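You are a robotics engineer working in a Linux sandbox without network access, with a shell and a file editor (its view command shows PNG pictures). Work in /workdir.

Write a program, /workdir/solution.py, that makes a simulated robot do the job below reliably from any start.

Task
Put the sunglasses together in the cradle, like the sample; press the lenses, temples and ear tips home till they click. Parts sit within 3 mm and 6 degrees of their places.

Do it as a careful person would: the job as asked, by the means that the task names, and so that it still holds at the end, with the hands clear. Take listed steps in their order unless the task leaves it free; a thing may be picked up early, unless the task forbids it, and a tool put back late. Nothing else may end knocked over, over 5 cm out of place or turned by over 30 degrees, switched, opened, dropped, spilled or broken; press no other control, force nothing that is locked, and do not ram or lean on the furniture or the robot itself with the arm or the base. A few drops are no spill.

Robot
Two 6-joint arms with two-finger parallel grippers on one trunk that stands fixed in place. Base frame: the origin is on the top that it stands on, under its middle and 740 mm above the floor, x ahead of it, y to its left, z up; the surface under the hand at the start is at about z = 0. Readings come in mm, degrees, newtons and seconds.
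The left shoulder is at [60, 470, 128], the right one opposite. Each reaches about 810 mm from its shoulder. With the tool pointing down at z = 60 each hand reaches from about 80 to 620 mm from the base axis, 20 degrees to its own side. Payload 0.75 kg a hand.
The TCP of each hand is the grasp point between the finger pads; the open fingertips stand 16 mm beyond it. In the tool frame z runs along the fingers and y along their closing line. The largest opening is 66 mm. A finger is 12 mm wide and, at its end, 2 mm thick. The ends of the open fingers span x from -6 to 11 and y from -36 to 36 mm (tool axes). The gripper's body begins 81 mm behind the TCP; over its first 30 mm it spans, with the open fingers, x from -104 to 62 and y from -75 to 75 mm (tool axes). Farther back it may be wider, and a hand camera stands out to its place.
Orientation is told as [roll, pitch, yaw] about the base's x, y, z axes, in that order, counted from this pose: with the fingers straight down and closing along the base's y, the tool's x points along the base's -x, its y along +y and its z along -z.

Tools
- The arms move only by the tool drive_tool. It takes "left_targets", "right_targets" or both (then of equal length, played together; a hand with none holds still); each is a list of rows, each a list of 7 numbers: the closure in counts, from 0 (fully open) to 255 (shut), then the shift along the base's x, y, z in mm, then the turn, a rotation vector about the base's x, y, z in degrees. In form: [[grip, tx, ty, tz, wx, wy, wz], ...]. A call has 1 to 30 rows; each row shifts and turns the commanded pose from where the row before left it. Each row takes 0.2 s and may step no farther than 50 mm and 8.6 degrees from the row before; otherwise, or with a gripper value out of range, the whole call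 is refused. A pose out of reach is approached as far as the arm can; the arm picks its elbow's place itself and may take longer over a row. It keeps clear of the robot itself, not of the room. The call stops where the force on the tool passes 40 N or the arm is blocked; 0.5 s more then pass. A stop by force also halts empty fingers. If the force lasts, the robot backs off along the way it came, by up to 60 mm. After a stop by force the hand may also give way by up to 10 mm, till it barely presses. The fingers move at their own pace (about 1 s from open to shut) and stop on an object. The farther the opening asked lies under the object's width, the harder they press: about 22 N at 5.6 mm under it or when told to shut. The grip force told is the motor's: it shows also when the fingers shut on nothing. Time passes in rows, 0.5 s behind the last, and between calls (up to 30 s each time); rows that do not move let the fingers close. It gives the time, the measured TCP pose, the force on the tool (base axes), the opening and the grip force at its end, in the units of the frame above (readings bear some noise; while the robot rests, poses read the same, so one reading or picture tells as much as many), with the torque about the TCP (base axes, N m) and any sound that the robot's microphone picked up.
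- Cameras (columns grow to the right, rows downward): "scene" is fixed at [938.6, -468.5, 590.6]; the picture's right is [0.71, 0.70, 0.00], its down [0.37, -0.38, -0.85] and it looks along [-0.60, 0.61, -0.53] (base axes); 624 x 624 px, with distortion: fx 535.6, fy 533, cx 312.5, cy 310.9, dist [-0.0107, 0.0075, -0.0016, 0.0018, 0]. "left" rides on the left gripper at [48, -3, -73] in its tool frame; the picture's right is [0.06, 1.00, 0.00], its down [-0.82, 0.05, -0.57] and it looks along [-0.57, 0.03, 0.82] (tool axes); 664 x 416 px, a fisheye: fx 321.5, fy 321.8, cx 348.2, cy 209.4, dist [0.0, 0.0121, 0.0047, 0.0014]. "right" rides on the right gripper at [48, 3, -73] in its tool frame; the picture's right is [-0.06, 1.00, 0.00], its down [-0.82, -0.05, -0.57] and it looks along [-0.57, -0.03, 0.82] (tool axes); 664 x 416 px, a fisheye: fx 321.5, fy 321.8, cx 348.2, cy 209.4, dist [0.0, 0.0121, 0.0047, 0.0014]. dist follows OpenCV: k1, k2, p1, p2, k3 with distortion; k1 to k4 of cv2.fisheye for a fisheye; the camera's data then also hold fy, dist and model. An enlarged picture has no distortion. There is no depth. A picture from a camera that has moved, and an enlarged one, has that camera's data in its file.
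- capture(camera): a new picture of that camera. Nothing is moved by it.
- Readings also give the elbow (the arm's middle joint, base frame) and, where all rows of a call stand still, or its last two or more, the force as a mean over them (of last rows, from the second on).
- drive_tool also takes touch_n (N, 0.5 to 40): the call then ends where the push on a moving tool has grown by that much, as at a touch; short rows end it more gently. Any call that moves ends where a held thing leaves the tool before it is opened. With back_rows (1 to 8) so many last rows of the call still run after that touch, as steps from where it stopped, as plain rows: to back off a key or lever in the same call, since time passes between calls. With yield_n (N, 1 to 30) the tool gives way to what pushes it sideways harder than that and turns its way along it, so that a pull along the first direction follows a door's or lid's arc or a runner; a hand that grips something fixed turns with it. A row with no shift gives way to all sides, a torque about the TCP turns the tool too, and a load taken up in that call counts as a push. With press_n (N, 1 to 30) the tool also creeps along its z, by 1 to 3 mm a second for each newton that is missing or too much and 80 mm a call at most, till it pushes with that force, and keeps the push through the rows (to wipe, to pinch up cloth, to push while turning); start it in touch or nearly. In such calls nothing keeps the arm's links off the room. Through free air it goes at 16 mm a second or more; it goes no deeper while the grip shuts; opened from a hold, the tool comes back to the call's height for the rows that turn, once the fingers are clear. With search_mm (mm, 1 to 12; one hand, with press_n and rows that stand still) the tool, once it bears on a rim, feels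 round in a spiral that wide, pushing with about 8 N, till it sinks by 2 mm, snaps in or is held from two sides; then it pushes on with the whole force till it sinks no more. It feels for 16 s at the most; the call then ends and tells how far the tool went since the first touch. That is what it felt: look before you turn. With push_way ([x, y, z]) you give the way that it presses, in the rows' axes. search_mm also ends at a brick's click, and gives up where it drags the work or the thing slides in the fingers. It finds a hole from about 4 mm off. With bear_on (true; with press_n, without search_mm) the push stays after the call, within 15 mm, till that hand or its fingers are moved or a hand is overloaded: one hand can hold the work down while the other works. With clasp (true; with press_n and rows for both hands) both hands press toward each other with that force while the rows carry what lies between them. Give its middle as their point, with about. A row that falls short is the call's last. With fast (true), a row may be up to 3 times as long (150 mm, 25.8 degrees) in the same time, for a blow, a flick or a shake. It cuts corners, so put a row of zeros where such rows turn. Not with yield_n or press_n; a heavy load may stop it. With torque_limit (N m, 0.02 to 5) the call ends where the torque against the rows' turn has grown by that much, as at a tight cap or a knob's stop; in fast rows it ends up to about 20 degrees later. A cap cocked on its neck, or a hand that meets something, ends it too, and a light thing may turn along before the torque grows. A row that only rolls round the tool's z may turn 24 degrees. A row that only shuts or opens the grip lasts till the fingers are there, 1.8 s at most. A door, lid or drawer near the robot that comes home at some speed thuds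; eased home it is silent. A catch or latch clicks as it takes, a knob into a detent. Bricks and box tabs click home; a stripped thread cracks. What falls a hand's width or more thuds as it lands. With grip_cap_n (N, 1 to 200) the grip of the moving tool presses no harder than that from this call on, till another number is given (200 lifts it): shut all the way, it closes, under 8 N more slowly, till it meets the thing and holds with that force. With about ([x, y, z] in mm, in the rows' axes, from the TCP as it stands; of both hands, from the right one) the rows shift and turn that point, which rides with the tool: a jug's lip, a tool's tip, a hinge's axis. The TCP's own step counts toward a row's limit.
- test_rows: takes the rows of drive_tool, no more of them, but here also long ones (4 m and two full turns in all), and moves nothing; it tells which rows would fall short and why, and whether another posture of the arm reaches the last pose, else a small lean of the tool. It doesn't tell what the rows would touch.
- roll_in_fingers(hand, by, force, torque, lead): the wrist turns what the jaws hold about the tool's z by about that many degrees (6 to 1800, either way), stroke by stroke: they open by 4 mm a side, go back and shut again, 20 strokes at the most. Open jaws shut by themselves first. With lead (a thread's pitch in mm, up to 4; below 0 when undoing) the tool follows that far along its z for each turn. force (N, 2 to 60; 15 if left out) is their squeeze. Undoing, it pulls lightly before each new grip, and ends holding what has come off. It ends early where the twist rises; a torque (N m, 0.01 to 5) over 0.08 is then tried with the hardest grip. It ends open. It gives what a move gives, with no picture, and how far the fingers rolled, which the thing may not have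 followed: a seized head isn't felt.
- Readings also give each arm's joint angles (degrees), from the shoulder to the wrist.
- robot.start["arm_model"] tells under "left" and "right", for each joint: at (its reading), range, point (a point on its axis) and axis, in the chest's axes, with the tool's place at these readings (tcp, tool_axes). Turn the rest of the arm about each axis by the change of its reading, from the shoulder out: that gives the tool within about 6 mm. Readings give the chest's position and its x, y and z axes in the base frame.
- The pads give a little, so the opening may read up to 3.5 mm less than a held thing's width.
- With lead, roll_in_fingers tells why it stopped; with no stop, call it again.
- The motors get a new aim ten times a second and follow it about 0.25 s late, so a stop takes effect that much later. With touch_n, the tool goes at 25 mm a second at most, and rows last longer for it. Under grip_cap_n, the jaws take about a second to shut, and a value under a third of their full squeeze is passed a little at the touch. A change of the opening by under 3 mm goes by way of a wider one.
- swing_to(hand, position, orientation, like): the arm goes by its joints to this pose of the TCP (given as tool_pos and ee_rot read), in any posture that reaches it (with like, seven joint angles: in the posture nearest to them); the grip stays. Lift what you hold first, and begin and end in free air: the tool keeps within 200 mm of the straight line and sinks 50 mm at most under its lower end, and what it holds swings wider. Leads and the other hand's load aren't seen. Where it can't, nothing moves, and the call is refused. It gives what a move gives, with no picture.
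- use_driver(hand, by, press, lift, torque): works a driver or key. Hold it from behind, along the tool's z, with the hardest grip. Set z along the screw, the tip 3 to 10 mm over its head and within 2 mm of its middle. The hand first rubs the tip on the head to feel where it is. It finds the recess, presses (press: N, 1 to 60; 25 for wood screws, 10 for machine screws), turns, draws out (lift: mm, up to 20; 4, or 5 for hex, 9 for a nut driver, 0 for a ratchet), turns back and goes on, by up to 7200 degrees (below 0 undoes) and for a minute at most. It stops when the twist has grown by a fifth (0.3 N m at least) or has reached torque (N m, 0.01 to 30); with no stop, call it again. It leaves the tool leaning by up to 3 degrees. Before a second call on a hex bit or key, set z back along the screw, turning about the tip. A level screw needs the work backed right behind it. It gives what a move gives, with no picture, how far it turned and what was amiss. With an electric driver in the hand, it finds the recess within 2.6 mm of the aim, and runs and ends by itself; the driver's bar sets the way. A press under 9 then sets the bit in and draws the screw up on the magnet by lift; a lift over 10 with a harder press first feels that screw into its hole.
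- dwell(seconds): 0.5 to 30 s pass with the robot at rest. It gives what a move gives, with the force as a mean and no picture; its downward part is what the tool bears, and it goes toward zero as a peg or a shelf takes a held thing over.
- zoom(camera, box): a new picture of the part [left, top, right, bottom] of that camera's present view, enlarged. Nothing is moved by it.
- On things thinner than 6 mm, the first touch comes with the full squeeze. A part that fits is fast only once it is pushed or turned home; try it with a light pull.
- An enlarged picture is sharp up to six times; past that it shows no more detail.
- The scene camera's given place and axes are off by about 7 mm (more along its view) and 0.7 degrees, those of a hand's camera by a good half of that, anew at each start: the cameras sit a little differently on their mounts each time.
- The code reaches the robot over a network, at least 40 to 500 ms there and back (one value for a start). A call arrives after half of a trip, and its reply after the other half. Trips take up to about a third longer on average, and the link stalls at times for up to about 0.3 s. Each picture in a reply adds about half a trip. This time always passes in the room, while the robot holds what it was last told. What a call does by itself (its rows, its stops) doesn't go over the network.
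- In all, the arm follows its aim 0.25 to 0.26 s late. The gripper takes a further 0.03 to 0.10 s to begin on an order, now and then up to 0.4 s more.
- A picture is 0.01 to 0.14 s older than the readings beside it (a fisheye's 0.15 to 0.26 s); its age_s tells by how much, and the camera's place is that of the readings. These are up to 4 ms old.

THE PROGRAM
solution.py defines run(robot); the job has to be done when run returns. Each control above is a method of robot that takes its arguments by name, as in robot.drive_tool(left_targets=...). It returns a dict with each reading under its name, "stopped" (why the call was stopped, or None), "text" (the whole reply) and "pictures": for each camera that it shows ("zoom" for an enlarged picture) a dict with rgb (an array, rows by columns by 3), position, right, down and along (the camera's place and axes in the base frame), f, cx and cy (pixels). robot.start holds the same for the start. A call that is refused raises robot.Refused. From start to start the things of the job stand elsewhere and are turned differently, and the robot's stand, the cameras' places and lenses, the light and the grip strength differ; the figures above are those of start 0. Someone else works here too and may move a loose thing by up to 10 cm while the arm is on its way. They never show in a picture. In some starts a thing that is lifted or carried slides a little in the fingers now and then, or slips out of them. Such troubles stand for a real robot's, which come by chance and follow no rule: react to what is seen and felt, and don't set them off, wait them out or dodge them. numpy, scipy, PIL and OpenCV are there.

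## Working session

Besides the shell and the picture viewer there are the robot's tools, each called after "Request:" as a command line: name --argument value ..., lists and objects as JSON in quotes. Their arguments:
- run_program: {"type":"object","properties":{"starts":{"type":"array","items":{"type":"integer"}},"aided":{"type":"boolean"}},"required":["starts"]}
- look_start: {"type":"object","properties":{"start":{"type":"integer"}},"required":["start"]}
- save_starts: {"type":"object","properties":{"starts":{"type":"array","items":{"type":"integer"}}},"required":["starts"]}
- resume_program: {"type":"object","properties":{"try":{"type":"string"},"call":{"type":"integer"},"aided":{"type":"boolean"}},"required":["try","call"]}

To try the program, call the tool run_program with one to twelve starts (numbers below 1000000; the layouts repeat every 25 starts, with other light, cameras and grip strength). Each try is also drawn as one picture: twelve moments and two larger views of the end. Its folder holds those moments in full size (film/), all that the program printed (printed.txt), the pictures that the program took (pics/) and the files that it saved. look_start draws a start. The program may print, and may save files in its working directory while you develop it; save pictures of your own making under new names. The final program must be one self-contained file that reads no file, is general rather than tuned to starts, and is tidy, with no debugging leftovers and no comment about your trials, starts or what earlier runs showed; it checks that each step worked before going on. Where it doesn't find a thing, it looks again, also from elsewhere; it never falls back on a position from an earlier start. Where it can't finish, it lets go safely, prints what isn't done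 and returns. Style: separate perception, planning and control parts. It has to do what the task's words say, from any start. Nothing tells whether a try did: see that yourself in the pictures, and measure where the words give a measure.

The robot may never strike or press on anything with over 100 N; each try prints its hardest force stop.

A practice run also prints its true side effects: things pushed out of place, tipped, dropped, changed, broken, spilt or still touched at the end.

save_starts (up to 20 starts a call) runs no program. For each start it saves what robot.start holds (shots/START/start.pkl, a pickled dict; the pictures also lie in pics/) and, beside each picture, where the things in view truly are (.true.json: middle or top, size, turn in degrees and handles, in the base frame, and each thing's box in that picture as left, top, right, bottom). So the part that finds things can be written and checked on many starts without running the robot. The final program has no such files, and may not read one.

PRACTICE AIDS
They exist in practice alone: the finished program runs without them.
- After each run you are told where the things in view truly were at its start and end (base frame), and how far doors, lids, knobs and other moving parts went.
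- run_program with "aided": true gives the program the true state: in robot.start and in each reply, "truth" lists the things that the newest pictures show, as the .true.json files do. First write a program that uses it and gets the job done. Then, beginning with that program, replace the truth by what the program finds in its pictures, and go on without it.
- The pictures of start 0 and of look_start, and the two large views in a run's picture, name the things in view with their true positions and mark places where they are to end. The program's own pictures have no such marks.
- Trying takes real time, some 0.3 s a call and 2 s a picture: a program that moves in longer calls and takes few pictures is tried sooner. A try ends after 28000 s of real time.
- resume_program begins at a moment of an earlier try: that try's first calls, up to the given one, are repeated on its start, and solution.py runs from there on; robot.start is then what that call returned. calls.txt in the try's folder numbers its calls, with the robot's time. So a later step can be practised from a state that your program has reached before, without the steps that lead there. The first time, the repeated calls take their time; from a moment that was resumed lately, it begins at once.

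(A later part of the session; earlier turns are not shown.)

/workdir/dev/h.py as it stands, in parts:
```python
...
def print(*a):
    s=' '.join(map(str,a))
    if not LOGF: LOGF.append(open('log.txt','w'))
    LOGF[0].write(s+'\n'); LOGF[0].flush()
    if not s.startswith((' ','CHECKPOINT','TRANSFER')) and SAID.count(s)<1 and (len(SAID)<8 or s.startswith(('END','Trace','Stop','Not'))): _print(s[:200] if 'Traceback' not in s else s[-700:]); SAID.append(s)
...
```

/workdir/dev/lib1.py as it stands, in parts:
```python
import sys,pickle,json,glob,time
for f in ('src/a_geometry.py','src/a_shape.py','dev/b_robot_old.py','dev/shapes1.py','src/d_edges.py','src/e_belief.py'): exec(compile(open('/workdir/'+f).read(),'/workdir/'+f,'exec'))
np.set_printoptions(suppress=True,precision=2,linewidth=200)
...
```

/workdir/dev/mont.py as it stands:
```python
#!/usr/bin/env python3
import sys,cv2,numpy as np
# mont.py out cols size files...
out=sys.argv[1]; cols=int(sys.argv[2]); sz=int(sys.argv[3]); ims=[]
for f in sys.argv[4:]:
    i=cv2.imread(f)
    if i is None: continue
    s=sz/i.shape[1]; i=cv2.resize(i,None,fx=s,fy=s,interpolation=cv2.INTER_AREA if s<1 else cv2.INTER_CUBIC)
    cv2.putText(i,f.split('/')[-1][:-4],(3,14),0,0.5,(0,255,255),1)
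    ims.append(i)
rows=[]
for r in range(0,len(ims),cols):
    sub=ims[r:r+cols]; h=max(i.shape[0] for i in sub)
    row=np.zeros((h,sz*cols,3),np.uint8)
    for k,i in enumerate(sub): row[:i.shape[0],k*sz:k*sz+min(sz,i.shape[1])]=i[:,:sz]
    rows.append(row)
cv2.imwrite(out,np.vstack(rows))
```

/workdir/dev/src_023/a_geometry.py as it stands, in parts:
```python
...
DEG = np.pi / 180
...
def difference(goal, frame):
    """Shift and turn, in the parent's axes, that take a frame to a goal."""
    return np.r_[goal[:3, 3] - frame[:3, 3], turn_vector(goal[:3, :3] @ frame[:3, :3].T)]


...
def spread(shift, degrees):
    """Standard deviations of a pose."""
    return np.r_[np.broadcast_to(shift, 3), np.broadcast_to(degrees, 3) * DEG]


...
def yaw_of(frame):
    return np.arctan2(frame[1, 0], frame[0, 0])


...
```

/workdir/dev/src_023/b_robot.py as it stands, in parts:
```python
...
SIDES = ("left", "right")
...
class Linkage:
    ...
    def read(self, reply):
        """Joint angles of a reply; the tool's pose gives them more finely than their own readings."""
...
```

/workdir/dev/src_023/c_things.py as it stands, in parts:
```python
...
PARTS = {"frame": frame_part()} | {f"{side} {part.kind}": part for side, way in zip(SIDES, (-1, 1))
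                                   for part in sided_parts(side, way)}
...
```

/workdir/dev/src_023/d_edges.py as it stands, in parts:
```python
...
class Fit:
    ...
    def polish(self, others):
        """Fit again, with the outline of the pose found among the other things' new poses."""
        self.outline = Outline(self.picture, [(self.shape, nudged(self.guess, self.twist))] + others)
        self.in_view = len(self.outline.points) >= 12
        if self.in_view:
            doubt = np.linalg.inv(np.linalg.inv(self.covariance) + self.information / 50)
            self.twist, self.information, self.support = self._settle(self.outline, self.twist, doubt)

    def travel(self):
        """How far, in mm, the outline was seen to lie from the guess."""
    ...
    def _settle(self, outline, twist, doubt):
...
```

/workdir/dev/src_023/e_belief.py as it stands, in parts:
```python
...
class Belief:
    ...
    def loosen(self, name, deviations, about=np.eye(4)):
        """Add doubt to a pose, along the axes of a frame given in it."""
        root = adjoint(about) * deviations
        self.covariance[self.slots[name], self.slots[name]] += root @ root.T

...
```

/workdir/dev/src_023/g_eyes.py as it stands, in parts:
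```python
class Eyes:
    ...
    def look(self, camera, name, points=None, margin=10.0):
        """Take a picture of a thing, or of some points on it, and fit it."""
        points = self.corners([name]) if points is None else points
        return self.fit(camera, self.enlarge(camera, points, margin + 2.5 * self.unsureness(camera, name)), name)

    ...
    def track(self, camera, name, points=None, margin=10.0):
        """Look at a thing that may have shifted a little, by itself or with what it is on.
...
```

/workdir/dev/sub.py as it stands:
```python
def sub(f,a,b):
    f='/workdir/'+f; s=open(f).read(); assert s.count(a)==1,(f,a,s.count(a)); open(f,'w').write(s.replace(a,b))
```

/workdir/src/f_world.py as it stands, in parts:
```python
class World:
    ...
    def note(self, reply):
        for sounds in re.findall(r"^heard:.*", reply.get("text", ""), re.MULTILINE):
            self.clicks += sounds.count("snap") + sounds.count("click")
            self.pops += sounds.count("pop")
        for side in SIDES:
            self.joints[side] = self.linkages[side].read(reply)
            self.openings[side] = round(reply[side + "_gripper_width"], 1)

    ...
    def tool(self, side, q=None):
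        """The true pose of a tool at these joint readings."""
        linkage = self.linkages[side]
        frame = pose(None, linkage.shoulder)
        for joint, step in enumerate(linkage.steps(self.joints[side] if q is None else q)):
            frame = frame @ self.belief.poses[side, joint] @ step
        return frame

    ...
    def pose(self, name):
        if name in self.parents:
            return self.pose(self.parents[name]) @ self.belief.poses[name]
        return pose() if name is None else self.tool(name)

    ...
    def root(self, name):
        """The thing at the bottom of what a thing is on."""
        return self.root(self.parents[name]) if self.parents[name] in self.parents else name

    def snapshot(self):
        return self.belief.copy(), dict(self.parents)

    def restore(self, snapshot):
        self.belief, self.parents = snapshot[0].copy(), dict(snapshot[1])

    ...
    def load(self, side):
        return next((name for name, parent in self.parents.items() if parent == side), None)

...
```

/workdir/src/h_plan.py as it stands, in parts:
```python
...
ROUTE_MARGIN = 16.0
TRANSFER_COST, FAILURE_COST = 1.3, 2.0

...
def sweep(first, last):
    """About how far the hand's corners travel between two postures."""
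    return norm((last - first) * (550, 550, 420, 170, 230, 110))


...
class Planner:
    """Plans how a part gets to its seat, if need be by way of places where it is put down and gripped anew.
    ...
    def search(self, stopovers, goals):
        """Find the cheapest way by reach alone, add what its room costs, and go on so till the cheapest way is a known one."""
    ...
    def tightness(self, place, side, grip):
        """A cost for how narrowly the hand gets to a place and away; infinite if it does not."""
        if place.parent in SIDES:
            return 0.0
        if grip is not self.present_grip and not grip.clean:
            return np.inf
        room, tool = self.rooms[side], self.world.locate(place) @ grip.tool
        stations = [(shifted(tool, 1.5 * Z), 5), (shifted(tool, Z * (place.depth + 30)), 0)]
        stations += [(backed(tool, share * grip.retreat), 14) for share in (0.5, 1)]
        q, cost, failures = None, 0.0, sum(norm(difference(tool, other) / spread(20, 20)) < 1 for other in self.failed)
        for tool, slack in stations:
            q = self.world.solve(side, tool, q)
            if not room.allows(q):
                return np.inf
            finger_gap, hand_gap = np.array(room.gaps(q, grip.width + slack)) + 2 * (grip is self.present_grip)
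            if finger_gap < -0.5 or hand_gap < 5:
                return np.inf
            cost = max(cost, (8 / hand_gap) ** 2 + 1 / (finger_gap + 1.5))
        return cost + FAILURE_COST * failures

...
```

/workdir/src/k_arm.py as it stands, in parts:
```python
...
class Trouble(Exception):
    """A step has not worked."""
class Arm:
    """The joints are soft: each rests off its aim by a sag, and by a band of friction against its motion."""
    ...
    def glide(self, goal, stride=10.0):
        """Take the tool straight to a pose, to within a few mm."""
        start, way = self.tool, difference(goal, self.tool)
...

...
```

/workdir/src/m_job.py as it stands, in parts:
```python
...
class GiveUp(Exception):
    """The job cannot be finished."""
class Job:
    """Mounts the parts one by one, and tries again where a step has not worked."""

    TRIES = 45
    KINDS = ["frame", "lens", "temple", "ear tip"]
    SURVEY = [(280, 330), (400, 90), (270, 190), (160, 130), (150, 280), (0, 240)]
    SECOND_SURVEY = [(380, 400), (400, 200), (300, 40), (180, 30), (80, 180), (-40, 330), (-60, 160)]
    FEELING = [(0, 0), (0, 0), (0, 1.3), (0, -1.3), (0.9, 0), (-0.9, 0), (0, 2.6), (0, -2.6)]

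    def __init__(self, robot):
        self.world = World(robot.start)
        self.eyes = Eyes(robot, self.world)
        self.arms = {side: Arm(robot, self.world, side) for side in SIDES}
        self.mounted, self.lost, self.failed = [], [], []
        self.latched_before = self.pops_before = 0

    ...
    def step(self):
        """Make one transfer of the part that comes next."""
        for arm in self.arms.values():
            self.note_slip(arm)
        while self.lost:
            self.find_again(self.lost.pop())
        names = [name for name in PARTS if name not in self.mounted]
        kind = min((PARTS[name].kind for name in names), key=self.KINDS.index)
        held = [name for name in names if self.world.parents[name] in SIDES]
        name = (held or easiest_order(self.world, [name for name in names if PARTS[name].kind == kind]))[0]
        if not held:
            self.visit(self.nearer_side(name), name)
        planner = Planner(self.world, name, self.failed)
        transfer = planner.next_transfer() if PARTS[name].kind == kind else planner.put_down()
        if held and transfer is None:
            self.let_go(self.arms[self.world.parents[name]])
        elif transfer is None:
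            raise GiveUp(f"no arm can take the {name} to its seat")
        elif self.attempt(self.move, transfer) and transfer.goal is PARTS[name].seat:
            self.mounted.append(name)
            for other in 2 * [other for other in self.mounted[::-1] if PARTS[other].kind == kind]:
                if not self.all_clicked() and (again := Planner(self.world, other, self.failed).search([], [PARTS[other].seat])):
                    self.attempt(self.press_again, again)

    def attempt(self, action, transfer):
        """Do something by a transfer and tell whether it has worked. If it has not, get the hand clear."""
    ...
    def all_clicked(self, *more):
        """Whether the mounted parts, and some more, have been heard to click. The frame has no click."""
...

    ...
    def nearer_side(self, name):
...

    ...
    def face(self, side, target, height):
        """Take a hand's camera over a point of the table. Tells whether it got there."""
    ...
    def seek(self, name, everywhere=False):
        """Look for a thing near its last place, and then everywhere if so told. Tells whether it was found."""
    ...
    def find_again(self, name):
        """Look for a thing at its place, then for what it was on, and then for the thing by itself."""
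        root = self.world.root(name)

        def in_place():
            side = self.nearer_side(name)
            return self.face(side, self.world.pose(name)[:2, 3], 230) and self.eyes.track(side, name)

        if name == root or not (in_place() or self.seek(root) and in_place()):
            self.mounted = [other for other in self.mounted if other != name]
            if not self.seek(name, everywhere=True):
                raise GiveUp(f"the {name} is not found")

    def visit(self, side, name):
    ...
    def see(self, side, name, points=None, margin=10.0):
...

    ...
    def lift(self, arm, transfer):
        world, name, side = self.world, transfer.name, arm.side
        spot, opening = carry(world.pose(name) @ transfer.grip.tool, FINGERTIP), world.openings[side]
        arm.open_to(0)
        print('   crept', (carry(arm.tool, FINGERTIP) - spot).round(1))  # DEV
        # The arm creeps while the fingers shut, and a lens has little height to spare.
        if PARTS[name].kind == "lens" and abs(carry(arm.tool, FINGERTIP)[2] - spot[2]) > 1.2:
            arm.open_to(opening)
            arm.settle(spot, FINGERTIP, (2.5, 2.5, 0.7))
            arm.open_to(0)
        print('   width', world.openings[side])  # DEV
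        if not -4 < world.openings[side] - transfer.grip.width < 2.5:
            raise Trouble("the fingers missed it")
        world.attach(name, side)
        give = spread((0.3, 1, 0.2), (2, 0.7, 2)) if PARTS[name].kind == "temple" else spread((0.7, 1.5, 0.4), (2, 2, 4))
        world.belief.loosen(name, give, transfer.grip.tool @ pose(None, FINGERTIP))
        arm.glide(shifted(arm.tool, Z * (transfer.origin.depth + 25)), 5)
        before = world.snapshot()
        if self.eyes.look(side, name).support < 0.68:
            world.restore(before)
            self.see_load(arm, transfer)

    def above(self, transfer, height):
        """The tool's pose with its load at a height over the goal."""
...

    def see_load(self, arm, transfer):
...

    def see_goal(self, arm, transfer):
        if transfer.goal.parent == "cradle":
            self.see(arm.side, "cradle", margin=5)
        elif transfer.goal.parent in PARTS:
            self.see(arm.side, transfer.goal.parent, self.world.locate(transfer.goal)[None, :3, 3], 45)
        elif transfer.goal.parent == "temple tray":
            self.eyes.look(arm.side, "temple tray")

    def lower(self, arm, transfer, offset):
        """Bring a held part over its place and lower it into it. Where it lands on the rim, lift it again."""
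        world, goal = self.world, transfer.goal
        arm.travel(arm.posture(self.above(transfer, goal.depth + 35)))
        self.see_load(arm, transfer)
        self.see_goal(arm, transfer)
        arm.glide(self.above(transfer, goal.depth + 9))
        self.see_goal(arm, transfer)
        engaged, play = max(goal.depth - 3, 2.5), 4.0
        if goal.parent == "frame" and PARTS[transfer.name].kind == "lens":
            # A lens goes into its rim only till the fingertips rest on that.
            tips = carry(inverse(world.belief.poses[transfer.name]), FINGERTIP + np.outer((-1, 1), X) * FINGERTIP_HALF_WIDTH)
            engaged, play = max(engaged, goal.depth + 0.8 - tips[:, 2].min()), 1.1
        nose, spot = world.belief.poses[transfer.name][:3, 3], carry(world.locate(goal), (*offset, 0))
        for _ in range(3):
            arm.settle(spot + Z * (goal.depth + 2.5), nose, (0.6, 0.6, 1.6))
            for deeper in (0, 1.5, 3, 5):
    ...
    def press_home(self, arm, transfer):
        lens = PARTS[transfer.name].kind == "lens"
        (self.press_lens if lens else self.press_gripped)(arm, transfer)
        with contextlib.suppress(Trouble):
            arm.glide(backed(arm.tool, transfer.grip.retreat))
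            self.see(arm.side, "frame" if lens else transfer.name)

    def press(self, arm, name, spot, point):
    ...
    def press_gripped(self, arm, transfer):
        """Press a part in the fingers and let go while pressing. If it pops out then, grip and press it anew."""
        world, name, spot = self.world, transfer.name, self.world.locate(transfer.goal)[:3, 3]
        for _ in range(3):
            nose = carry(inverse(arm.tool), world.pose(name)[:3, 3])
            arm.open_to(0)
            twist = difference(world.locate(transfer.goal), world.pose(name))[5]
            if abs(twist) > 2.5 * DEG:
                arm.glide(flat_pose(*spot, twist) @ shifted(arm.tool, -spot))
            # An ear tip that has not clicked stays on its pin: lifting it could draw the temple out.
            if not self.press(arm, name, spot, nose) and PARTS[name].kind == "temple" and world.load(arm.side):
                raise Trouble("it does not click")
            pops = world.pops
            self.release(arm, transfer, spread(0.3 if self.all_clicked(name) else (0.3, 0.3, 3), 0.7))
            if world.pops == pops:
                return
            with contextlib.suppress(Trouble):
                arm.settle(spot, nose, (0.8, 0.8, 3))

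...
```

```bash
cd /workdir && python3 - <<'E'
exec(open('dev/sub.py').read())
f='src/m_job.py'
sub(f,'''        elif transfer is None:
            raise GiveUp(f"no arm can take the {name} to its seat")
''','''        elif transfer is None:
            self.stuck += 1
            if self.stuck > 2:
                raise GiveUp(f"no arm can take the {name} to its seat")
            self.lost.append(name)
''')
sub(f,'''            for other in 2 * [other for other in self.mounted[::-1] if PARTS[other].kind == kind]:
                if not self.all_clicked() and (again := Planner(self.world, other, self.failed).search([], [PARTS[other].seat])):
                    self.attempt(self.press_again, again)
''','''            self.finish([other for other in self.mounted[::-1] if PARTS[other].kind == kind])

    def finish(self, names):
        """Press mounted parts anew till all have clicked and none sits twisted."""
        for name in 3 * names:
            twisted = PARTS[name].kind == "ear tip" and abs(yaw_of(self.world.belief.poses[name])) > self.MOST_TWIST
            if twisted or not self.all_clicked():
                if transfer := Planner(self.world, name, self.failed).search([], [PARTS[name].seat]):
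                    self.attempt(self.press_again, transfer)
''')
sub(f,'self.latched_before = self.pops_before = 0','self.stuck = self.latched_before = self.pops_before = 0')
sub(f,'''    TRIES = 45
''','''    TRIES = 45
    MOST_TWIST = 2.5 * DEG
''')
sub(f,'if abs(twist) > 2.5 * DEG:','if abs(twist) > self.MOST_TWIST / 2 and PARTS[name].kind == "ear tip":')
sub(f,'''            self.see(arm.side, "frame" if lens else transfer.name)
''','''            if PARTS[transfer.name].kind == "ear tip":
                # An ear tip may roll between the fingers, and so turn on its pin.
                self.world.belief.loosen(transfer.name, spread(0, (0, 0, 8)))
                self.eyes.look("scene", transfer.name)
            self.see(arm.side, "frame" if lens else transfer.name)
''')
sub(f,'''        arm.glide(self.above(transfer, goal.depth + 9))
        self.see_goal(arm, transfer)
''','''        arm.glide(self.above(transfer, goal.depth + 9))
        self.see_goal(arm, transfer, self.eyes.track)
''')
sub(f,'''        self.see_load(arm, transfer)
        self.see_goal(arm, transfer)
''','''        self.see_load(arm, transfer)
        self.see_goal(arm, transfer, self.see)
''')
sub(f,'''    def see_goal(self, arm, transfer):
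        if transfer.goal.parent == "cradle":
            self.see(arm.side, "cradle", margin=5)
        elif transfer.goal.parent in PARTS:
            self.see(arm.side''','''    def see_goal(self, arm, transfer, see):
        if transfer.goal.parent == "cradle":
            see(arm.side, "cradle", margin=5)
        elif transfer.goal.parent in PARTS:
            see(arm.side''')
sub(f,'''        def in_place():
            side = self.nearer_side(name)
            return self.face(side, self.world.pose(name)[:2, 3], 230) and self.eyes.track(side, name)

        if name == root or not (in_place() or self.seek(root) and in_place()):
            self.mounted = [other for other in self.mounted if other != name]
            if not self.seek(name, everywhere=True):
                raise GiveUp(f"the {name} is not found")
''','''        def in_place(least_support):
            side = self.nearer_side(name)
            if name == root or not self.face(side, world.pose(name)[:2, 3], 230):
                return False
            before = world.snapshot()
            seen = self.eyes.track(side, name) and max(self.eyes.look(eye, name).support for eye in (side, "scene")) > least_support
            if not seen:
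                world.restore(before)
            return seen

        if not (in_place(0.75) or name != root and self.seek(root) and in_place(0.75)
                or self.seek(name) or in_place(0.5) or self.seek(name, everywhere=True)):
            raise GiveUp(f"the {name} is not found")
        self.mounted = [other for other in self.mounted if world.parents[other] is not None]
''')
sub(f,'''        root = self.world.root(name)

''','''        world, root = self.world, self.world.root(name)

''')
f='src/d_edges.py'
sub(f,'''        """Fit again, with the outline of the pose found among the other things' new poses."""
''','''        """Fit again, with the outline of the pose found among the other things' new poses.
        A pose that hides much of the outline is not trusted."""
        length = len(self.outline.points)
''')
sub(f,'''self._settle(self.outline, self.twist, doubt)
''','''self._settle(self.outline, self.twist, doubt)
            self.support *= min(1.8 * len(self.outline.points) / length, 1)
''')
f='src/h_plan.py'
sub(f,'''            if finger_gap < -0.5 or hand_gap < 5:
                return np.inf
            cost = max(cost, (8 / hand_gap) ** 2 + 1 / (finger_gap + 1.5))
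''','''            if finger_gap < (-4 if place is self.origin else -0.5) or hand_gap < 5:
                return np.inf
            grazing = GRAZING_COST * (1 - finger_gap / 4) * (finger_gap < -0.5)
            cost = max(cost, (8 / hand_gap) ** 2 + 1 / max(finger_gap + 1.5, 1) + grazing)
''')
sub(f,'TRANSFER_COST, FAILURE_COST = 1.3, 2.0','TRANSFER_COST, FAILURE_COST, GRAZING_COST = 1.3, 2.0, 10.0')
E
cat > dev/drop.py <<'E'
# practice only: let parts fall on the way, to test the recovery
_drive=Arm.drive; DROP={}
def drive_(a,aims):
    if not DROP:
        g=np.random.default_rng(int(a.robot.start['pictures']['scene']['rgb'].astype(np.int64).sum())+SEED)
        DROP.update(g=g,names=[('' if k=='frame' else SIDES[g.integers(2)]+' ')+k for k in g.choice(DROP_KINDS,DROP_COUNT,replace=False)]); print('will drop',*DROP['names'])
    n=a.world.load(a.side)
    if n in DROP['names'] and len(aims)>=4 and (sweep(aims[0],aims[-1])>100 or DROP['g'].random()<0.25):
        DROP['names'].remove(n); i=int(DROP['g'].integers(1 if sweep(aims[0],aims[-1])>100 else len(aims)-2,len(aims))); aims=list(aims[:i+2])
        tools=[a.linkage.tool(q) for q in [a.aim,*aims]]; c=int(255*(1-(a.world.openings[a.side]+8)/66))
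        rows=[[a.closure if k<i else c,*(difference(y,x)/spread(1,1)).tolist()] for k,(x,y) in enumerate(itertools.pairwise(tools))]
        a.world.note(a.robot.drive_tool(**{a.side+'_targets':rows})); a.aim=aims[-1]; _drive(a,[a.aim])
        print('DROPPED',n,a.tool[:3,3].round(),a.world.openings[a.side]); raise Trouble('test drop')
    _drive(a,aims)
Arm.drive=drive_; SEED=0; DROP_KINDS=['frame','lens','temple','ear tip']; DROP_COUNT=2; Job.TRIES=26
E
dev/build.sh dev/drop.py
```

```text
(no output)
```

Request:
run_program --starts '[102,114,115,120,122,124]'

```text
start 102: the program ran to its end; ended at 525 s after 426 calls; force stops 0; side effects: none; picture: runs/027_start102/film.png
truly, at the start (base frame, mm): frame cradle middle [188.0, -43.0, 11.0], turned 81.0 degrees; sunglasses frame middle [-38.0, -263.0, 20.0], turned -157.0 degrees; left tinted lens middle [91.0, -226.0, 19.0], turned 86.0 degrees; right tinted lens middle [84.0, -314.0, 19.0], turned 86.0 degrees; left temple middle [106.0, 184.0, 62.0], turned 91.0 degrees; right temple middle [105.0, 262.0, 62.0], turned 91.0 degrees; ear tip middle [198.0, 185.0, 41.0], turned 91.0 degrees; ear tip middle [197.0, 265.0, 41.0], turned 91.0 degrees; job tray middle [150.0, 224.0, 14.0], turned 91.0 degrees; job tray middle [43.0, -266.0, 8.0], turned 86.0 degrees
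truly, at the end (base frame, mm): frame cradle middle [188.0, -43.0, 11.0], turned 81.0 degrees; sunglasses frame middle [188.0, -43.0, 21.0], turned 79.0 degrees; left tinted lens middle [181.0, -77.0, 19.0], turned 78.0 degrees; right tinted lens middle [195.0, -9.0, 19.0], turned 78.0 degrees; left temple middle [164.0, -107.0, 71.0], turned 79.0 degrees; right temple middle [191.0, 25.0, 71.0], turned 81.0 degrees; ear tip middle [172.0, -107.0, 134.0], turned 78.0 degrees; ear tip middle [198.0, 22.0, 134.0], turned 80.0 degrees; job tray middle [151.0, 222.0, 14.0], turned 91.0 degrees; job tray middle [43.0, -266.0, 8.0], turned 86.0 degrees
will drop right lens frame
DROPPED frame [ -94. -300.   68.] 0.0
frame: test drop
DROPPED right lens [ 126. -180.  100.] 0.0
right lens: test drop
right lens: the right lens is not seen where it was
right lens: the right arm stopped: out of reach
right lens: it has slid in the fingers
END mounted 7 clicks 7 pops 1 calls 426 real 981 cpu 24

start 114: the program ran to its end; ended at 476 s after 358 calls; force stops 0; side effects: none; picture: runs/027_start114/film.png
truly, at the start (base frame, mm): frame cradle middle [301.0, -90.0, 11.0], turned 29.0 degrees; sunglasses frame middle [326.0, -455.0, 16.0], turned 95.0 degrees; left tinted lens middle [372.0, -307.0, 19.0], turned 95.0 degrees; right tinted lens middle [379.0, -396.0, 19.0], turned 95.0 degrees; left temple middle [328.0, 155.0, 62.0], turned 111.0 degrees; right temple middle [299.0, 228.0, 62.0], turned 111.0 degrees; ear tip middle [414.0, 188.0, 41.0], turned 111.0 degrees; ear tip middle [385.0, 263.0, 41.0], turned 111.0 degrees; job tray middle [355.0, 208.0, 14.0], turned 111.0 degrees; job tray middle [331.0, -355.0, 8.0], turned 95.0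 degrees; mounted sample middle [79.0, -184.0, 90.0], turned 110.0 degrees
truly, at the end (base frame, mm): frame cradle middle [301.0, -90.0, 11.0], turned 29.0 degrees; sunglasses frame middle [301.0, -90.0, 21.0], turned 30.0 degrees; left tinted lens middle [271.0, -107.0, 19.0], turned 31.0 degrees; right tinted lens middle [331.0, -72.0, 19.0], turned 29.0 degrees; left temple middle [237.0, -115.0, 71.0], turned 28.0 degrees; right temple middle [354.0, -47.0, 71.0], turned 28.0 degrees; ear tip middle [242.0, -120.0, 134.0], turned 29.0 degrees; ear tip middle [356.0, -54.0, 134.0], turned 29.0 degrees; job tray middle [331.0, -355.0, 8.0], turned 95.0 degrees; job tray middle [358.0, 207.0, 14.0], turned 111.0 degrees; face cloth middle [192.0, 708.0, 19.0], its own corners [[146.0, 809.0, 3.0], [139.0, 672.0, 6.0], [229.0, 580.0, 3.0], [269.0, 760.0, 4.0]], 32% lying open; mounted sample middle [79.0, -184.0, 90.0], turned 110.0 degrees
will drop frame right temple
DROPPED frame [ 244. -109.   76.] 0.0
frame: test drop
DROPPED right temple [307. 228.  82.] 3.9
right temple: test drop
right temple: it has slid in the fingers
END mounted 7 clicks 6 pops 0 calls 358 real 916 cpu 34

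start 115: the program ran to its end; ended at 398 s after 374 calls; force stops 0; side effects: none; picture: runs/027_start115/film.png
truly, at the start (base frame, mm): frame cradle middle [289.0, -26.0, 11.0], turned -13.0 degrees; sunglasses frame middle [304.0, -230.0, 19.0], turned -124.0 degrees; left tinted lens middle [383.0, -272.0, 19.0], turned 55.0 degrees; right tinted lens middle [333.0, -345.0, 19.0], turned 55.0 degrees; left temple middle [315.0, 276.0, 62.0], turned 53.0 degrees; right temple middle [362.0, 339.0, 62.0], turned 53.0 degrees; ear tip middle [389.0, 220.0, 41.0], turned 53.0 degrees; ear tip middle [437.0, 284.0, 41.0], turned 53.0 degrees; job tray middle [375.0, 280.0, 14.0], turned 53.0 degrees; mounted sample middle [112.0, 37.0, 90.0], turned 88.0 degrees; job tray middle [321.0, -283.0, 8.0], turned 55.0 degrees
truly, at the end (base frame, mm): frame cradle middle [289.0, -26.0, 11.0], turned -13.0 degrees; sunglasses frame middle [289.0, -25.0, 21.0], turned -11.0 degrees; left tinted lens middle [255.0, -18.0, 19.0], turned -11.0 degrees; right tinted lens middle [323.0, -32.0, 19.0], turned -12.0 degrees; left temple middle [224.0, -2.0, 71.0], turned -12.0 degrees; right temple middle [357.0, -29.0, 71.0], turned -10.0 degrees; ear tip middle [225.0, -10.0, 134.0], turned -13.0 degrees; ear tip middle [354.0, -35.0, 134.0], turned -10.0 degrees; job tray middle [374.0, 280.0, 14.0], turned 53.0 degrees; job tray middle [321.0, -283.0, 8.0], turned 55.0 degrees; face cloth middle [242.0, 758.0, 19.0], its own corners [[196.0, 859.0, 3.0], [189.0, 722.0, 6.0], [279.0, 630.0, 3.0], [319.0, 810.0, 4.0]], 32% lying open
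will drop left ear tip frame
DROPPED frame [346. -81.  85.] 0.0
frame: test drop
DROPPED left ear tip [386. 221.  83.] 0.0
left ear tip: test drop
END mounted 7 clicks 6 pops 0 calls 374 real 831 cpu 31

start 120: the program ran to its end; ended at 481 s after 424 calls; force stops 1, the hardest at 40 N; side effects: none; picture: runs/027_start120/film.png
truly, at the start (base frame, mm): frame cradle middle [167.0, -23.0, 11.0], turned 146.0 degrees; sunglasses frame middle [236.0, -331.0, 12.0], turned 112.0 degrees; left tinted lens middle [109.0, -219.0, 19.0], turned 108.0 degrees; right tinted lens middle [137.0, -303.0, 19.0], turned 108.0 degrees; left temple middle [55.0, 223.0, 62.0], turned 87.0 degrees; right temple middle [60.0, 301.0, 62.0], turned 87.0 degrees; ear tip middle [147.0, 217.0, 41.0], turned 87.0 degrees; ear tip middle [152.0, 297.0, 41.0], turned 87.0 degrees; job tray middle [102.0, 260.0, 14.0], turned 87.0 degrees; job tray middle [81.0, -275.0, 8.0], turned 108.0 degrees
truly, at the end (base frame, mm): frame cradle middle [167.0, -20.0, 11.0], turned 146.0 degrees; sunglasses frame middle [167.0, -19.0, 21.0], turned 146.0 degrees; left tinted lens middle [196.0, -38.0, 19.0], turned 146.0 degrees; right tinted lens middle [138.0, 1.0, 19.0], turned 145.0 degrees; left temple middle [83.0, 138.0, 11.0], turned -93.0 degrees; right temple middle [105.0, 11.0, 71.0], turned 146.0 degrees; ear tip middle [147.0, 215.0, 41.0], turned 87.0 degrees; ear tip middle [151.0, 295.0, 41.0], turned 87.0 degrees; job tray middle [81.0, -275.0, 8.0], turned 108.0 degrees; job tray middle [102.0, 258.0, 14.0], turned 87.0 degrees
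will drop right lens left temple
DROPPED right lens [146. -26.  83.] 0.0
right lens: test drop
right lens: the right lens is not seen where it was
right lens: the right arm stopped: stopped in row 1 (right hand): the force on the tool passed its limit at 40 N (the readings are from after the stop); the commanded pose is now the measured one
right lens: the right hand does not get to its place
right lens: the left hand does not get to its place
DROPPED left temple [ 78. 127. 103.] 0.0
Stopped: no arm can take the left temple to its seat.
Not mounted: left temple, left ear tip, right ear tip
END mounted 4 clicks 3 pops 0 calls 424 real 925 cpu 48

start 122: the program ran to its end; ended at 1059 s after 902 calls; force stops 0; side effects: sun tip left on the floor; picture: runs/027_start122/film.png
truly, at the start (base frame, mm): frame cradle middle [174.0, -44.0, 11.0], turned 154.0 degrees; sunglasses frame middle [-95.0, -149.0, 13.0], turned 126.0 degrees; left tinted lens middle [100.0, -233.0, 19.0], turned 97.0 degrees; right tinted lens middle [110.0, -321.0, 19.0], turned 97.0 degrees; left temple middle [90.0, 192.0, 62.0], turned 109.0 degrees; right temple middle [65.0, 266.0, 62.0], turned 109.0 degrees; ear tip middle [178.0, 221.0, 41.0], turned 109.0 degrees; ear tip middle [152.0, 296.0, 41.0], turned 109.0 degrees; job tray middle [120.0, 243.0, 14.0], turned 109.0 degrees; job tray middle [61.0, -282.0, 8.0], turned 97.0 degrees
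truly, at the end (base frame, mm): frame cradle middle [174.0, -44.0, 11.0], turned 154.0 degrees; sunglasses frame middle [174.0, -43.0, 21.0], turned 154.0 degrees; left tinted lens middle [205.0, -58.0, 19.0], turned 154.0 degrees; right tinted lens middle [143.0, -28.0, 19.0], turned 155.0 degrees; left temple middle [230.0, -81.0, 71.0], turned 154.0 degrees; right temple middle [108.0, -22.0, 71.0], turned 154.0 degrees; ear tip middle [152.0, 295.0, 41.0], turned 108.0 degrees; job tray middle [120.0, 242.0, 14.0], turned 108.0 degrees; job tray middle [61.0, -282.0, 8.0], turned 97.0 degrees
will drop left ear tip right temple
right lens: the right arm stopped: stopped in row 8 (right hand): the held thing left the tool; the commanded pose is now the measured one
DROPPED right temple [ 68. 264.  81.] 4.3
right temple: test drop
right temple: it has slid in the fingers
DROPPED left ear tip [233. -82. 182.] 0.0
left ear tip: test drop
left ear tip: the left ear tip is not seen where it was
Stopped: the left ear tip is not found.
Not mounted: left ear tip, right ear tip
END mounted 5 clicks 4 pops 0 calls 900 real 1716 cpu 125

start 124: the program ran to its end; ended at 1379 s after 879 calls; force stops 0; side effects: none; picture: runs/027_start124/film.png
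truly, at the start (base frame, mm): frame cradle middle [162.0, -37.0, 11.0], turned 163.0 degrees; sunglasses frame middle [-29.0, -209.0, 14.0], turned -99.0 degrees; left tinted lens middle [136.0, -233.0, 19.0], turned 87.0 degrees; right tinted lens middle [132.0, -322.0, 19.0], turned 87.0 degrees; left temple middle [111.0, 223.0, 62.0], turned 95.0 degrees; right temple middle [104.0, 301.0, 62.0], turned 95.0 degrees; ear tip middle [203.0, 230.0, 41.0], turned 95.0 degrees; ear tip middle [196.0, 310.0, 41.0], turned 95.0 degrees; job tray middle [153.0, 266.0, 14.0], turned 95.0 degrees; job tray middle [90.0, -275.0, 8.0], turned 87.0 degrees
truly, at the end (base frame, mm): frame cradle middle [162.0, -37.0, 11.0], turned 163.0 degrees; sunglasses frame middle [163.0, -37.0, 21.0], turned 162.0 degrees; left tinted lens middle [194.0, -113.0, 3.0], turned -6.0 degrees; right tinted lens middle [198.0, -49.0, 20.0], turned 152.0 degrees; left temple middle [111.0, 223.0, 62.0], turned 95.0 degrees; right temple middle [104.0, 301.0, 62.0], turned 95.0 degrees; ear tip middle [203.0, 230.0, 41.0], turned 95.0 degrees; ear tip middle [196.0, 310.0, 41.0], turned 95.0 degrees; job tray middle [153.0, 266.0, 14.0], turned 95.0 degrees; job tray middle [100.0, -248.0, 8.0], turned 98.0 degrees
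will drop left lens right temple
frame: the frame is not seen where it was
DROPPED left lens [ 169. -142.   82.] 0.0
left lens: test drop
left lens: the fingers missed it
left lens: the left lens is not seen where it was
left lens: it is not seen how it lies in the fingers
left lens: it has slid in the fingers
Not mounted: left lens, left temple, left ear tip, right lens, right temple, right ear tip
END mounted 1 clicks 0 pops 0 calls 879 real 1967 cpu 175
```

```bash
cd /workdir; grep -v "settle" runs/027_start124/log.txt | cut -c1-150 | sed -n 18,120p
```

```text
  [87] r sees frame 0.97 n371 [2.78 3.54 6.34] [ 0.2 -0.1 -1.8] tr 3.12
TRANSFER frame right 16.7 0 1.8 cradle move
  [91] r sees frame 0.01! n403 [-0.02 -0.09  0.01] [-0.  0. -0.] tr 0.09
  [91] r sees frame 0.01! n409 [-0.02 -0.08  0.01] [ 0.  0. -0.] tr 0.10
  [91] r sees frame 0.01! n413 [10.31  1.29  1.23] [ 0.2  1.8 -0.2] tr 11.33
frame: the frame is not seen where it was
CHECKPOINT  95 t 145.1
  [101] r confirm frame True score 1.00 0.99 0.13 [ -62. -166.   -1.] -89 2
TRANSFER frame right 16.7 22 2.51 cradle move
  [105] r sees frame 0.93 n295 [ 0.51 -8.12  0.66] [0.9 0.6 0.8] tr 8.17
  [109] r sees frame 0.98 n408 [-0.18 -0.15  0.05] [0.1 0.1 0.1] tr 0.21
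   crept [-0.4 -0.3 -1.1]
   width 16.2
  [115] r sees frame 0.96 n368 [ 0.06 -0.37  0.02] [0.2 0.3 0.1] tr 0.35
  [118] r load frame True  | 0.92 | 0.92 2 [0.06 0.01 0.03] [ 0.  0. -0.] 16.2 sd 0.3
  [120] r sees cradle 0.99 n160 [ 0.56 -0.88 -3.12] [0.6 0.1 0.1] tr 1.71
  [123] r sees cradle 0.89 n142 [-0.16 -0.38 -0.15] [0.3 0.2 0. ] tr 0.47
   lower (0, 0) [1.25 0.6  3.54]
  [130] r sees frame 0.99 n373 [ 0.16 -1.05 -0.03] [0.4 0.4 1.1] tr 0.84
CHECKPOINT  130 t 199.8
TRANSFER left lens right 37.2 4 2.08 frame move
  [134] r sees left lens 1.00 n181 [ 0.83 -2.59  0.17] [-0.1  0.2  0.2] tr 2.74
  [138] r sees left lens 1.00 n260 [0.02 0.24 0.25] [0.1 0.2 0.1] tr 0.29
   crept [-0.   1.9 -0.7]
   width 35.6
  [144] r sees left lens 0.99 n193 [0.08 0.3  0.18] [0.4 0.2 0.1] tr 0.36
DROPPED left lens [ 169. -142.   82.] 0.0
left lens: test drop
CHECKPOINT  150 t 231.8
  [156] r confirm left lens True score 1.00 0.74 0.38 0.36 0.51 0.35 0.71 [ 189. -158.   10.] -171 10
TRANSFER left lens right 37.2 4 2.28 frame move
  [160] r sees left lens 0.66 n170 [-0.97 -3.01 -4.03] [ 0.1 -0.3 -0.3] tr 3.78
  [160] r sees left lens 0.64 n171 [-0.63 -3.03 -3.19] [-0.2 -0.1 -0.4] tr 3.67
  [160] r sees left lens 0.65 n171 [-0.5  -3.02 -2.93] [-0.3 -0.2 -0.4] tr 3.60
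  [164] r sees left lens 0.59 n249 [ 0.27 -0.2  -0.21] [-0.4  0.6 -0.1] tr 0.51
  [164] r sees left lens 0.52 n249 [-0.04 -0.33 -0.64] [-0.5  1.8 -0.2] tr 0.69
  [164] r sees left lens 0.51 n249 [-0.03 -0.33 -0.63] [-0.5  1.8 -0.3] tr 0.69
   crept [-1.3 -0.8 -0.2]
   width 2.4
left lens: the fingers missed it
CHECKPOINT  172 t 264.3
TRANSFER left lens right 37.2 -16 3.31 frame move
  [176] r sees left lens 0.01! n188 [-0.15 -0.01 -0.08] [ 0.  0. -0.] tr 0.16
  [176] r sees left lens 0.06! n188 [-4.53 -4.48  0.31] [-0.2 -0.1 -1.4] tr 6.32
  [176] r sees left lens 0.36! n188 [ -1.6  -19.16  -0.87] [-0.1  5.5  2.7] tr 19.55
left lens: the left lens is not seen where it was
CHECKPOINT  180 t 276.7
  [186] r confirm left lens True score 1.00 0.66 0.40 0.61 0.42 [ 191. -139.    7.] -167 11
TRANSFER left lens right 37.2 -4 2.06 frame move
  [190] r sees left lens 0.60 n169 [-1.53 -2.3  -3.31] [ 1.2 -0.8 -0.7] tr 3.20
  [190] r sees left lens 0.53 n169 [-0.33 -2.48 -0.2 ] [ 4.4 -4.1 -1.1] tr 2.84
  [190] r sees left lens 0.52 n170 [-0.39 -2.51 -0.36] [ 4.5 -3.6 -1.3] tr 2.98
  [194] r sees left lens 0.59 n248 [0.24 0.13 0.29] [0.3 0.1 0. ] tr 0.27
  [194] r sees left lens 0.54 n248 [0.18 0.12 0.15] [0.6 0.4 0.3] tr 0.23
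  [194] r sees left lens 0.55 n248 [0.18 0.11 0.16] [0.6 0.3 0.3] tr 0.22
   crept [-2.   0.1 -0.3]
   width 38.3
  [201] r sees left lens 0.43! n236 [ 0.62 -0.86  0.19] [1.8 0.6 6.8] tr 2.41
  [203] r load left lens False  | 0.37 | 0.19 34 [0. 0. 0.] [0. 0. 0.] 38.1 sd 1.5
  [206] r load left lens False  | 0.26 | 0.00 34 [0. 0. 0.] [0. 0. 0.] 0.0 sd 1.5
left lens: it is not seen how it lies in the fingers
CHECKPOINT  217 t 342.8
  [222] r confirm left lens False score 1.00 0.47 0.56 0.47 0.42 0.35 0.38 [ 129. -267.    5.] 78 0
  [227] r confirm left lens False score 0.99 0.65 0.36 0.20 0.29 0.22 0.23 [ 207. -108.    5.] -174 0
  [232] r confirm left lens False score 1.00 0.41 0.38 0.38 0.40 0.47 0.54 [ 207. -111.    5.] 36 0
  [237] r confirm left lens False score 0.99 0.44 0.31 0.36 [ 207. -108.    5.] 36 0
  [239] r confirm left lens False score 0.98 0.55 0.12 0.49 [ 129. -258.    5.] 108 0
  [244] r confirm left lens False score 1.00 0.60 0.46 0.52 0.46 0.41 0.33 [ 129. -264.    5.] 90 0
  [250] l confirm left lens True score 1.00 0.78 0.43 0.75 0.45 0.34 [ 129. -263.    6.] 95 5
  [254] r sees left lens 0.52 n178 [-1.71  1.07 -2.11] [-0.1  0.1 -1.2] tr 2.64
  [254] r sees left lens 0.53 n179 [-1.82  0.83 -1.54] [-2.6  1.  -1.4] tr 2.39
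  [254] r sees left lens 0.53 n179 [-1.94  0.8  -0.83] [-3.5  1.6 -1.4] tr 2.33
TRANSFER left lens right 37.2 4 2.44 frame move
  [258] r sees left lens 0.52 n192 [ 0.2  -0.31 -0.42] [-0.2 -0.1 -0. ] tr 0.54
  [258] r sees left lens 0.67 n192 [ 0.48  0.11 -1.31] [ 6.9 -0.   0.8] tr 1.60
  [258] r sees left lens 0.60 n192 [ 1.01 -0.16 -0.2 ] [ 7.3 -1.4  1.1] tr 1.67
  [262] r sees left lens 0.52 n259 [-0.12  0.11  0.01] [-0.2 -0.1  0. ] tr 0.18
  [262] r sees left lens 0.62 n258 [ 0.29  0.21 -0.28] [ 4.8 -0.7  0.6] tr 1.01
  [262] r sees left lens 0.60 n258 [ 0.32  0.21 -0.23] [ 5.  -0.7  0.8] tr 1.05
   crept [-0.4  0.7 -0.2]
   width 35.6
  [269] r sees left lens 0.69 n201 [-0.13  0.29 -0.36] [9.6 1.1 1.9] tr 1.65
  [272] r load left lens True  | 0.70 | 0.63 31 [-0.49 -0.08  0.94] [-1.6 -1.   1. ] 35.6 sd 0.7
left lens: it has slid in the fingers
CHECKPOINT  274 t 432.6
TRANSFER left lens right 36.6 2 1.8 frame move
  [277] r load left lens True  | 0.71 | 0.67 29 [-0.02 -0.    0.  ] [-0.   0.1 -0. ] 35.6 sd 0.5
  [279] r sees frame 0.86 n200 [-0.84  0.21 -0.26] [-0.1  0.1 -0.1] tr 0.83
  [282] r sees frame 0.88 n242 [-0.42  0.01 -0.07] [-0.2 -0.4 -0.1] tr 0.40
   lower (0, 0) [0.42 1.19 1.22]
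   lower (0, 0) [-0.01 -0.39  0.29]
   press 2 [0.63 0.57 1.64]
   press 4 [0.9  1.24 1.02]
   press 7 [1.02 1.27 0.65]
   press 10 [1.11 1.52 0.16]
   press 14 [1.02 1.68 0.15]
  [306] r sees frame 0.88 n314 [-0.05 -0.29 -0.43] [ 0.1 -0.2 -2. ] tr 2.29
TRANSFER left lens right 37.2 -4 2.31 frame press_again
  [310] r sees left lens 0.48! n186 [-0.87 -1.06 -0.03] [0.2 0.1 2.8] tr 1.79
  [310] r sees left lens 0.57 n184 [-1.44 -0.89 -0.08] [ 9.2 -2.5 -0.4] tr 2.26
  [310] r sees left lens 0.55 n184 [-1.42 -0.96 -0.2 ] [ 9.2 -2.2 -0.1] tr 2.26
left lens: the left lens is not seen where it was
TRANSFER left lens left 37.2 16 2.99 frame press_again
```

```bash
cd /workdir/runs/027_start124 && python3 ../../dev/mont.py /tmp/m.jpg 4 380 ov_0156.jpg ov_0160.jpg ov_0164.jpg ov_0194.jpg ov_0201.jpg ov_0227.jpg ov_0250.jpg ov_0262.jpg
```

```text
(no output)
```

View /tmp/m.jpg

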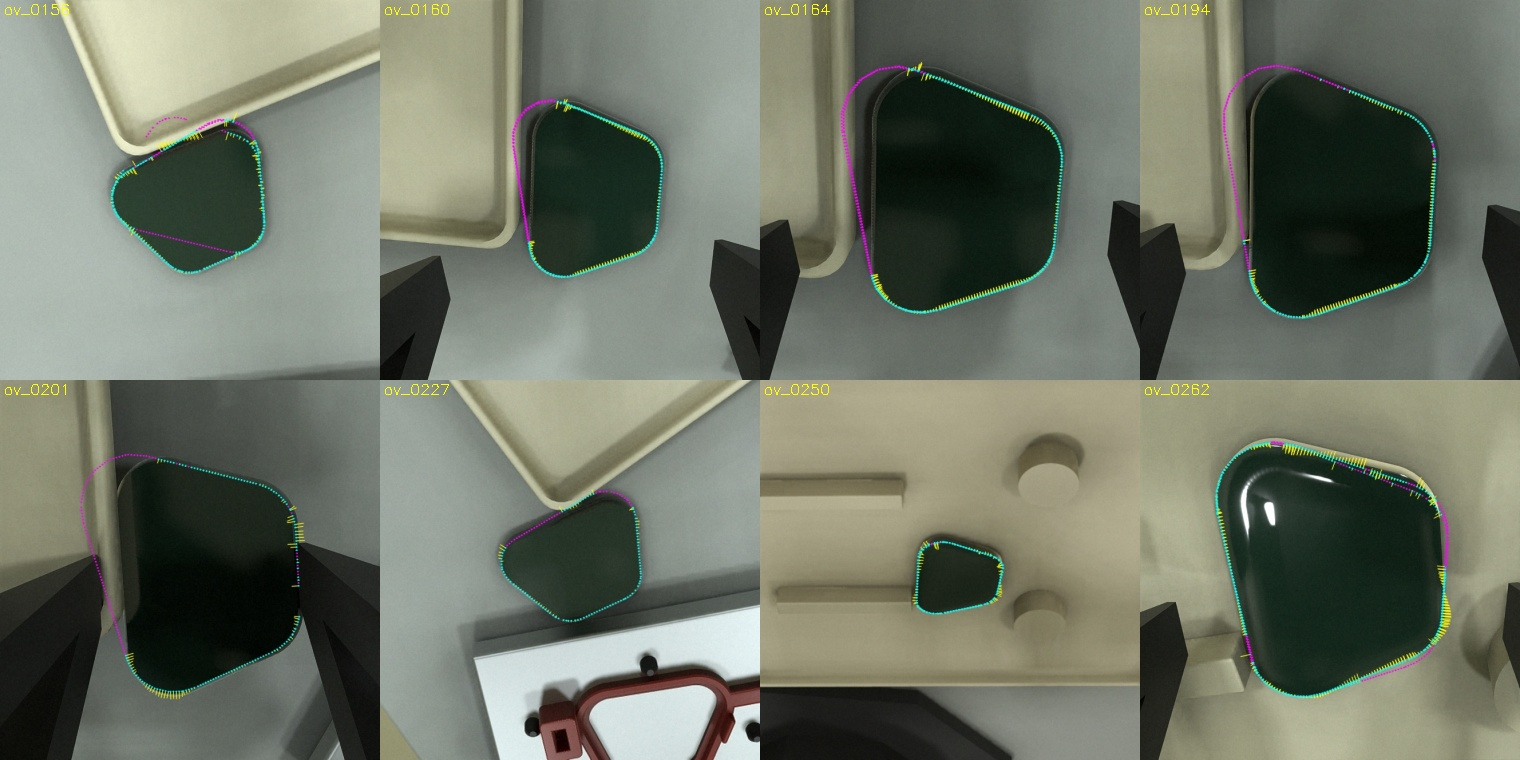

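```bash
cd /workdir && ls runs/027_start120/film | tail -4; python3 dev/mont.py /tmp/m.jpg 2 700 $(ls runs/027_start120/film/* | tail -3 | head -1) $(ls runs/027_start122/film/* | tail -3 | head -1); sed -n '/DROPPED right lens/,$p' runs/027_start120/log.txt | grep -v "settle" | cut -c1-140 | head -64
```

```text
08_253s.png
09_316s.png
10_393s.png
11_481s.png
DROPPED right lens [146. -26.  83.] 0.0
right lens: test drop
CHECKPOINT  153 t 168.8
  [159] r confirm right lens True score 1.00 0.41 0.69 0.26 0.21 0.28 0.67 [ 163. -101.    9.] 137 11
TRANSFER right lens right 49.8 -12 4.04 frame move
  [162] r sees right lens 0.48! n173 [-2.87 -0.95 -6.6 ] [-0.4  0.1  0.2] tr 3.62
  [162] r sees right lens 0.58 n171 [-2.49 -0.65 -3.7 ] [ -0.8 -10.1  -0.9] tr 3.24
  [162] r sees right lens 0.60 n171 [-2.48 -0.62 -3.56] [ -0.4 -10.4  -1.1] tr 3.21
right lens: the right lens is not seen where it was
CHECKPOINT  165 t 186.2
  [170] r confirm right lens True score 1.00 0.49 0.19 0.31 0.40 0.76 0.23 [ 164. -101.    1.] 136 3
TRANSFER right lens right 47.7 8 6.18 None move
  [174] r sees right lens 0.83 n176 [-0.88  0.11 -1.05] [2.3 0.5 0. ] tr 1.50
  [178] r sees right lens 0.78 n247 [0.08 0.26 0.25] [ 0.2  0.  -0.1] tr 0.27
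  [182] EXTRA ['stops so far: 1, the hardest at 40 N', 'stopped in row 1 (right hand): the force on the tool passed its limit at 40 N (the r
right lens: the right arm stopped: stopped in row 1 (right hand): the force on the tool passed its limit at 40 N (the readings are from afte
  [183] EXTRA ['stops so far: 1, the hardest at 40 N'] None
  [184] EXTRA ['stops so far: 1, the hardest at 40 N'] None
  [185] EXTRA ['stops so far: 1, the hardest at 40 N'] None
  [186] EXTRA ['stops so far: 1, the hardest at 40 N'] None
CHECKPOINT  186 t 211.9
TRANSFER right lens right 37.2 0 5.31 None move
  [187] EXTRA ['stops so far: 1, the hardest at 40 N'] None
  [188] EXTRA ['stops so far: 1, the hardest at 40 N'] None
  [189] EXTRA ['stops so far: 1, the hardest at 40 N'] None
  [190] EXTRA ['stops so far: 1, the hardest at 40 N'] None
  [191] r sees right lens 0.50 n192 [ 0.2  -0.37 -0.34] [ 0.1 -0.1  0. ] tr 0.45
  [191] r sees right lens 0.51 n191 [ 0.1  -0.74  0.55] [3.  3.3 1.1] tr 1.22
  [191] r sees right lens 0.52 n191 [ 0.11 -0.77  0.55] [3.2 3.3 1.2] tr 1.27
  [192] EXTRA ['stops so far: 1, the hardest at 40 N'] None
  [193] EXTRA ['stops so far: 1, the hardest at 40 N'] None
  [194] EXTRA ['stops so far: 1, the hardest at 40 N'] None
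  [195] r sees right lens 0.57 n258 [-0.06  0.09  0.23] [0.1 0.  0. ] tr 0.14
  [195] r sees right lens 0.63 n257 [ 0.25 -0.17 -0.02] [2.  1.4 0.9] tr 0.66
  [195] r sees right lens 0.64 n257 [ 0.25 -0.17 -0.03] [2.  1.4 1. ] tr 0.66
  [196] EXTRA ['stops so far: 1, the hardest at 40 N'] None
  [197] EXTRA ['stops so far: 1, the hardest at 40 N'] None
  [198] EXTRA ['stops so far: 1, the hardest at 40 N'] None
  [199] EXTRA ['stops so far: 1, the hardest at 40 N'] None
  [200] EXTRA ['stops so far: 1, the hardest at 40 N'] None
  [201] EXTRA ['stops so far: 1, the hardest at 40 N'] None
  [202] EXTRA ['stops so far: 1, the hardest at 40 N'] None
  [203] EXTRA ['stops so far: 1, the hardest at 40 N'] None
  [204] EXTRA ['stops so far: 1, the hardest at 40 N'] None
  [205] EXTRA ['stops so far: 1, the hardest at 40 N'] None
  [206] EXTRA ['stops so far: 1, the hardest at 40 N'] None
  [207] EXTRA ['stops so far: 1, the hardest at 40 N'] None
  [208] EXTRA ['stops so far: 1, the hardest at 40 N'] None
  [209] EXTRA ['stops so far: 1, the hardest at 40 N'] None
  [210] EXTRA ['stops so far: 1, the hardest at 40 N'] None
right lens: the right hand does not get to its place
  [211] EXTRA ['stops so far: 1, the hardest at 40 N'] None
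  [212] EXTRA ['stops so far: 1, the hardest at 40 N'] None
  [213] EXTRA ['stops so far: 1, the hardest at 40 N'] None
  [214] EXTRA ['stops so far: 1, the hardest at 40 N'] None
CHECKPOINT  214 t 240.3
TRANSFER right lens right 37.2 4 5.3 None move
  [215] EXTRA ['stops so far: 1, the hardest at 40 N'] None
  [216] EXTRA ['stops so far: 1, the hardest at 40 N'] None
  [217] EXTRA ['stops so far: 1, the hardest at 40 N'] None
  [218] r sees right lens 0.78 n197 [-0.24  0.07  0.01] [ 0.1 -0.  -0.1] tr 0.24
  [219] EXTRA ['stops so far: 1, the hardest at 40 N'] None
  [220] EXTRA ['stops so far: 1, the hardest at 40 N'] None
  [221] EXTRA ['stops so far: 1, the hardest at 40 N'] None
```

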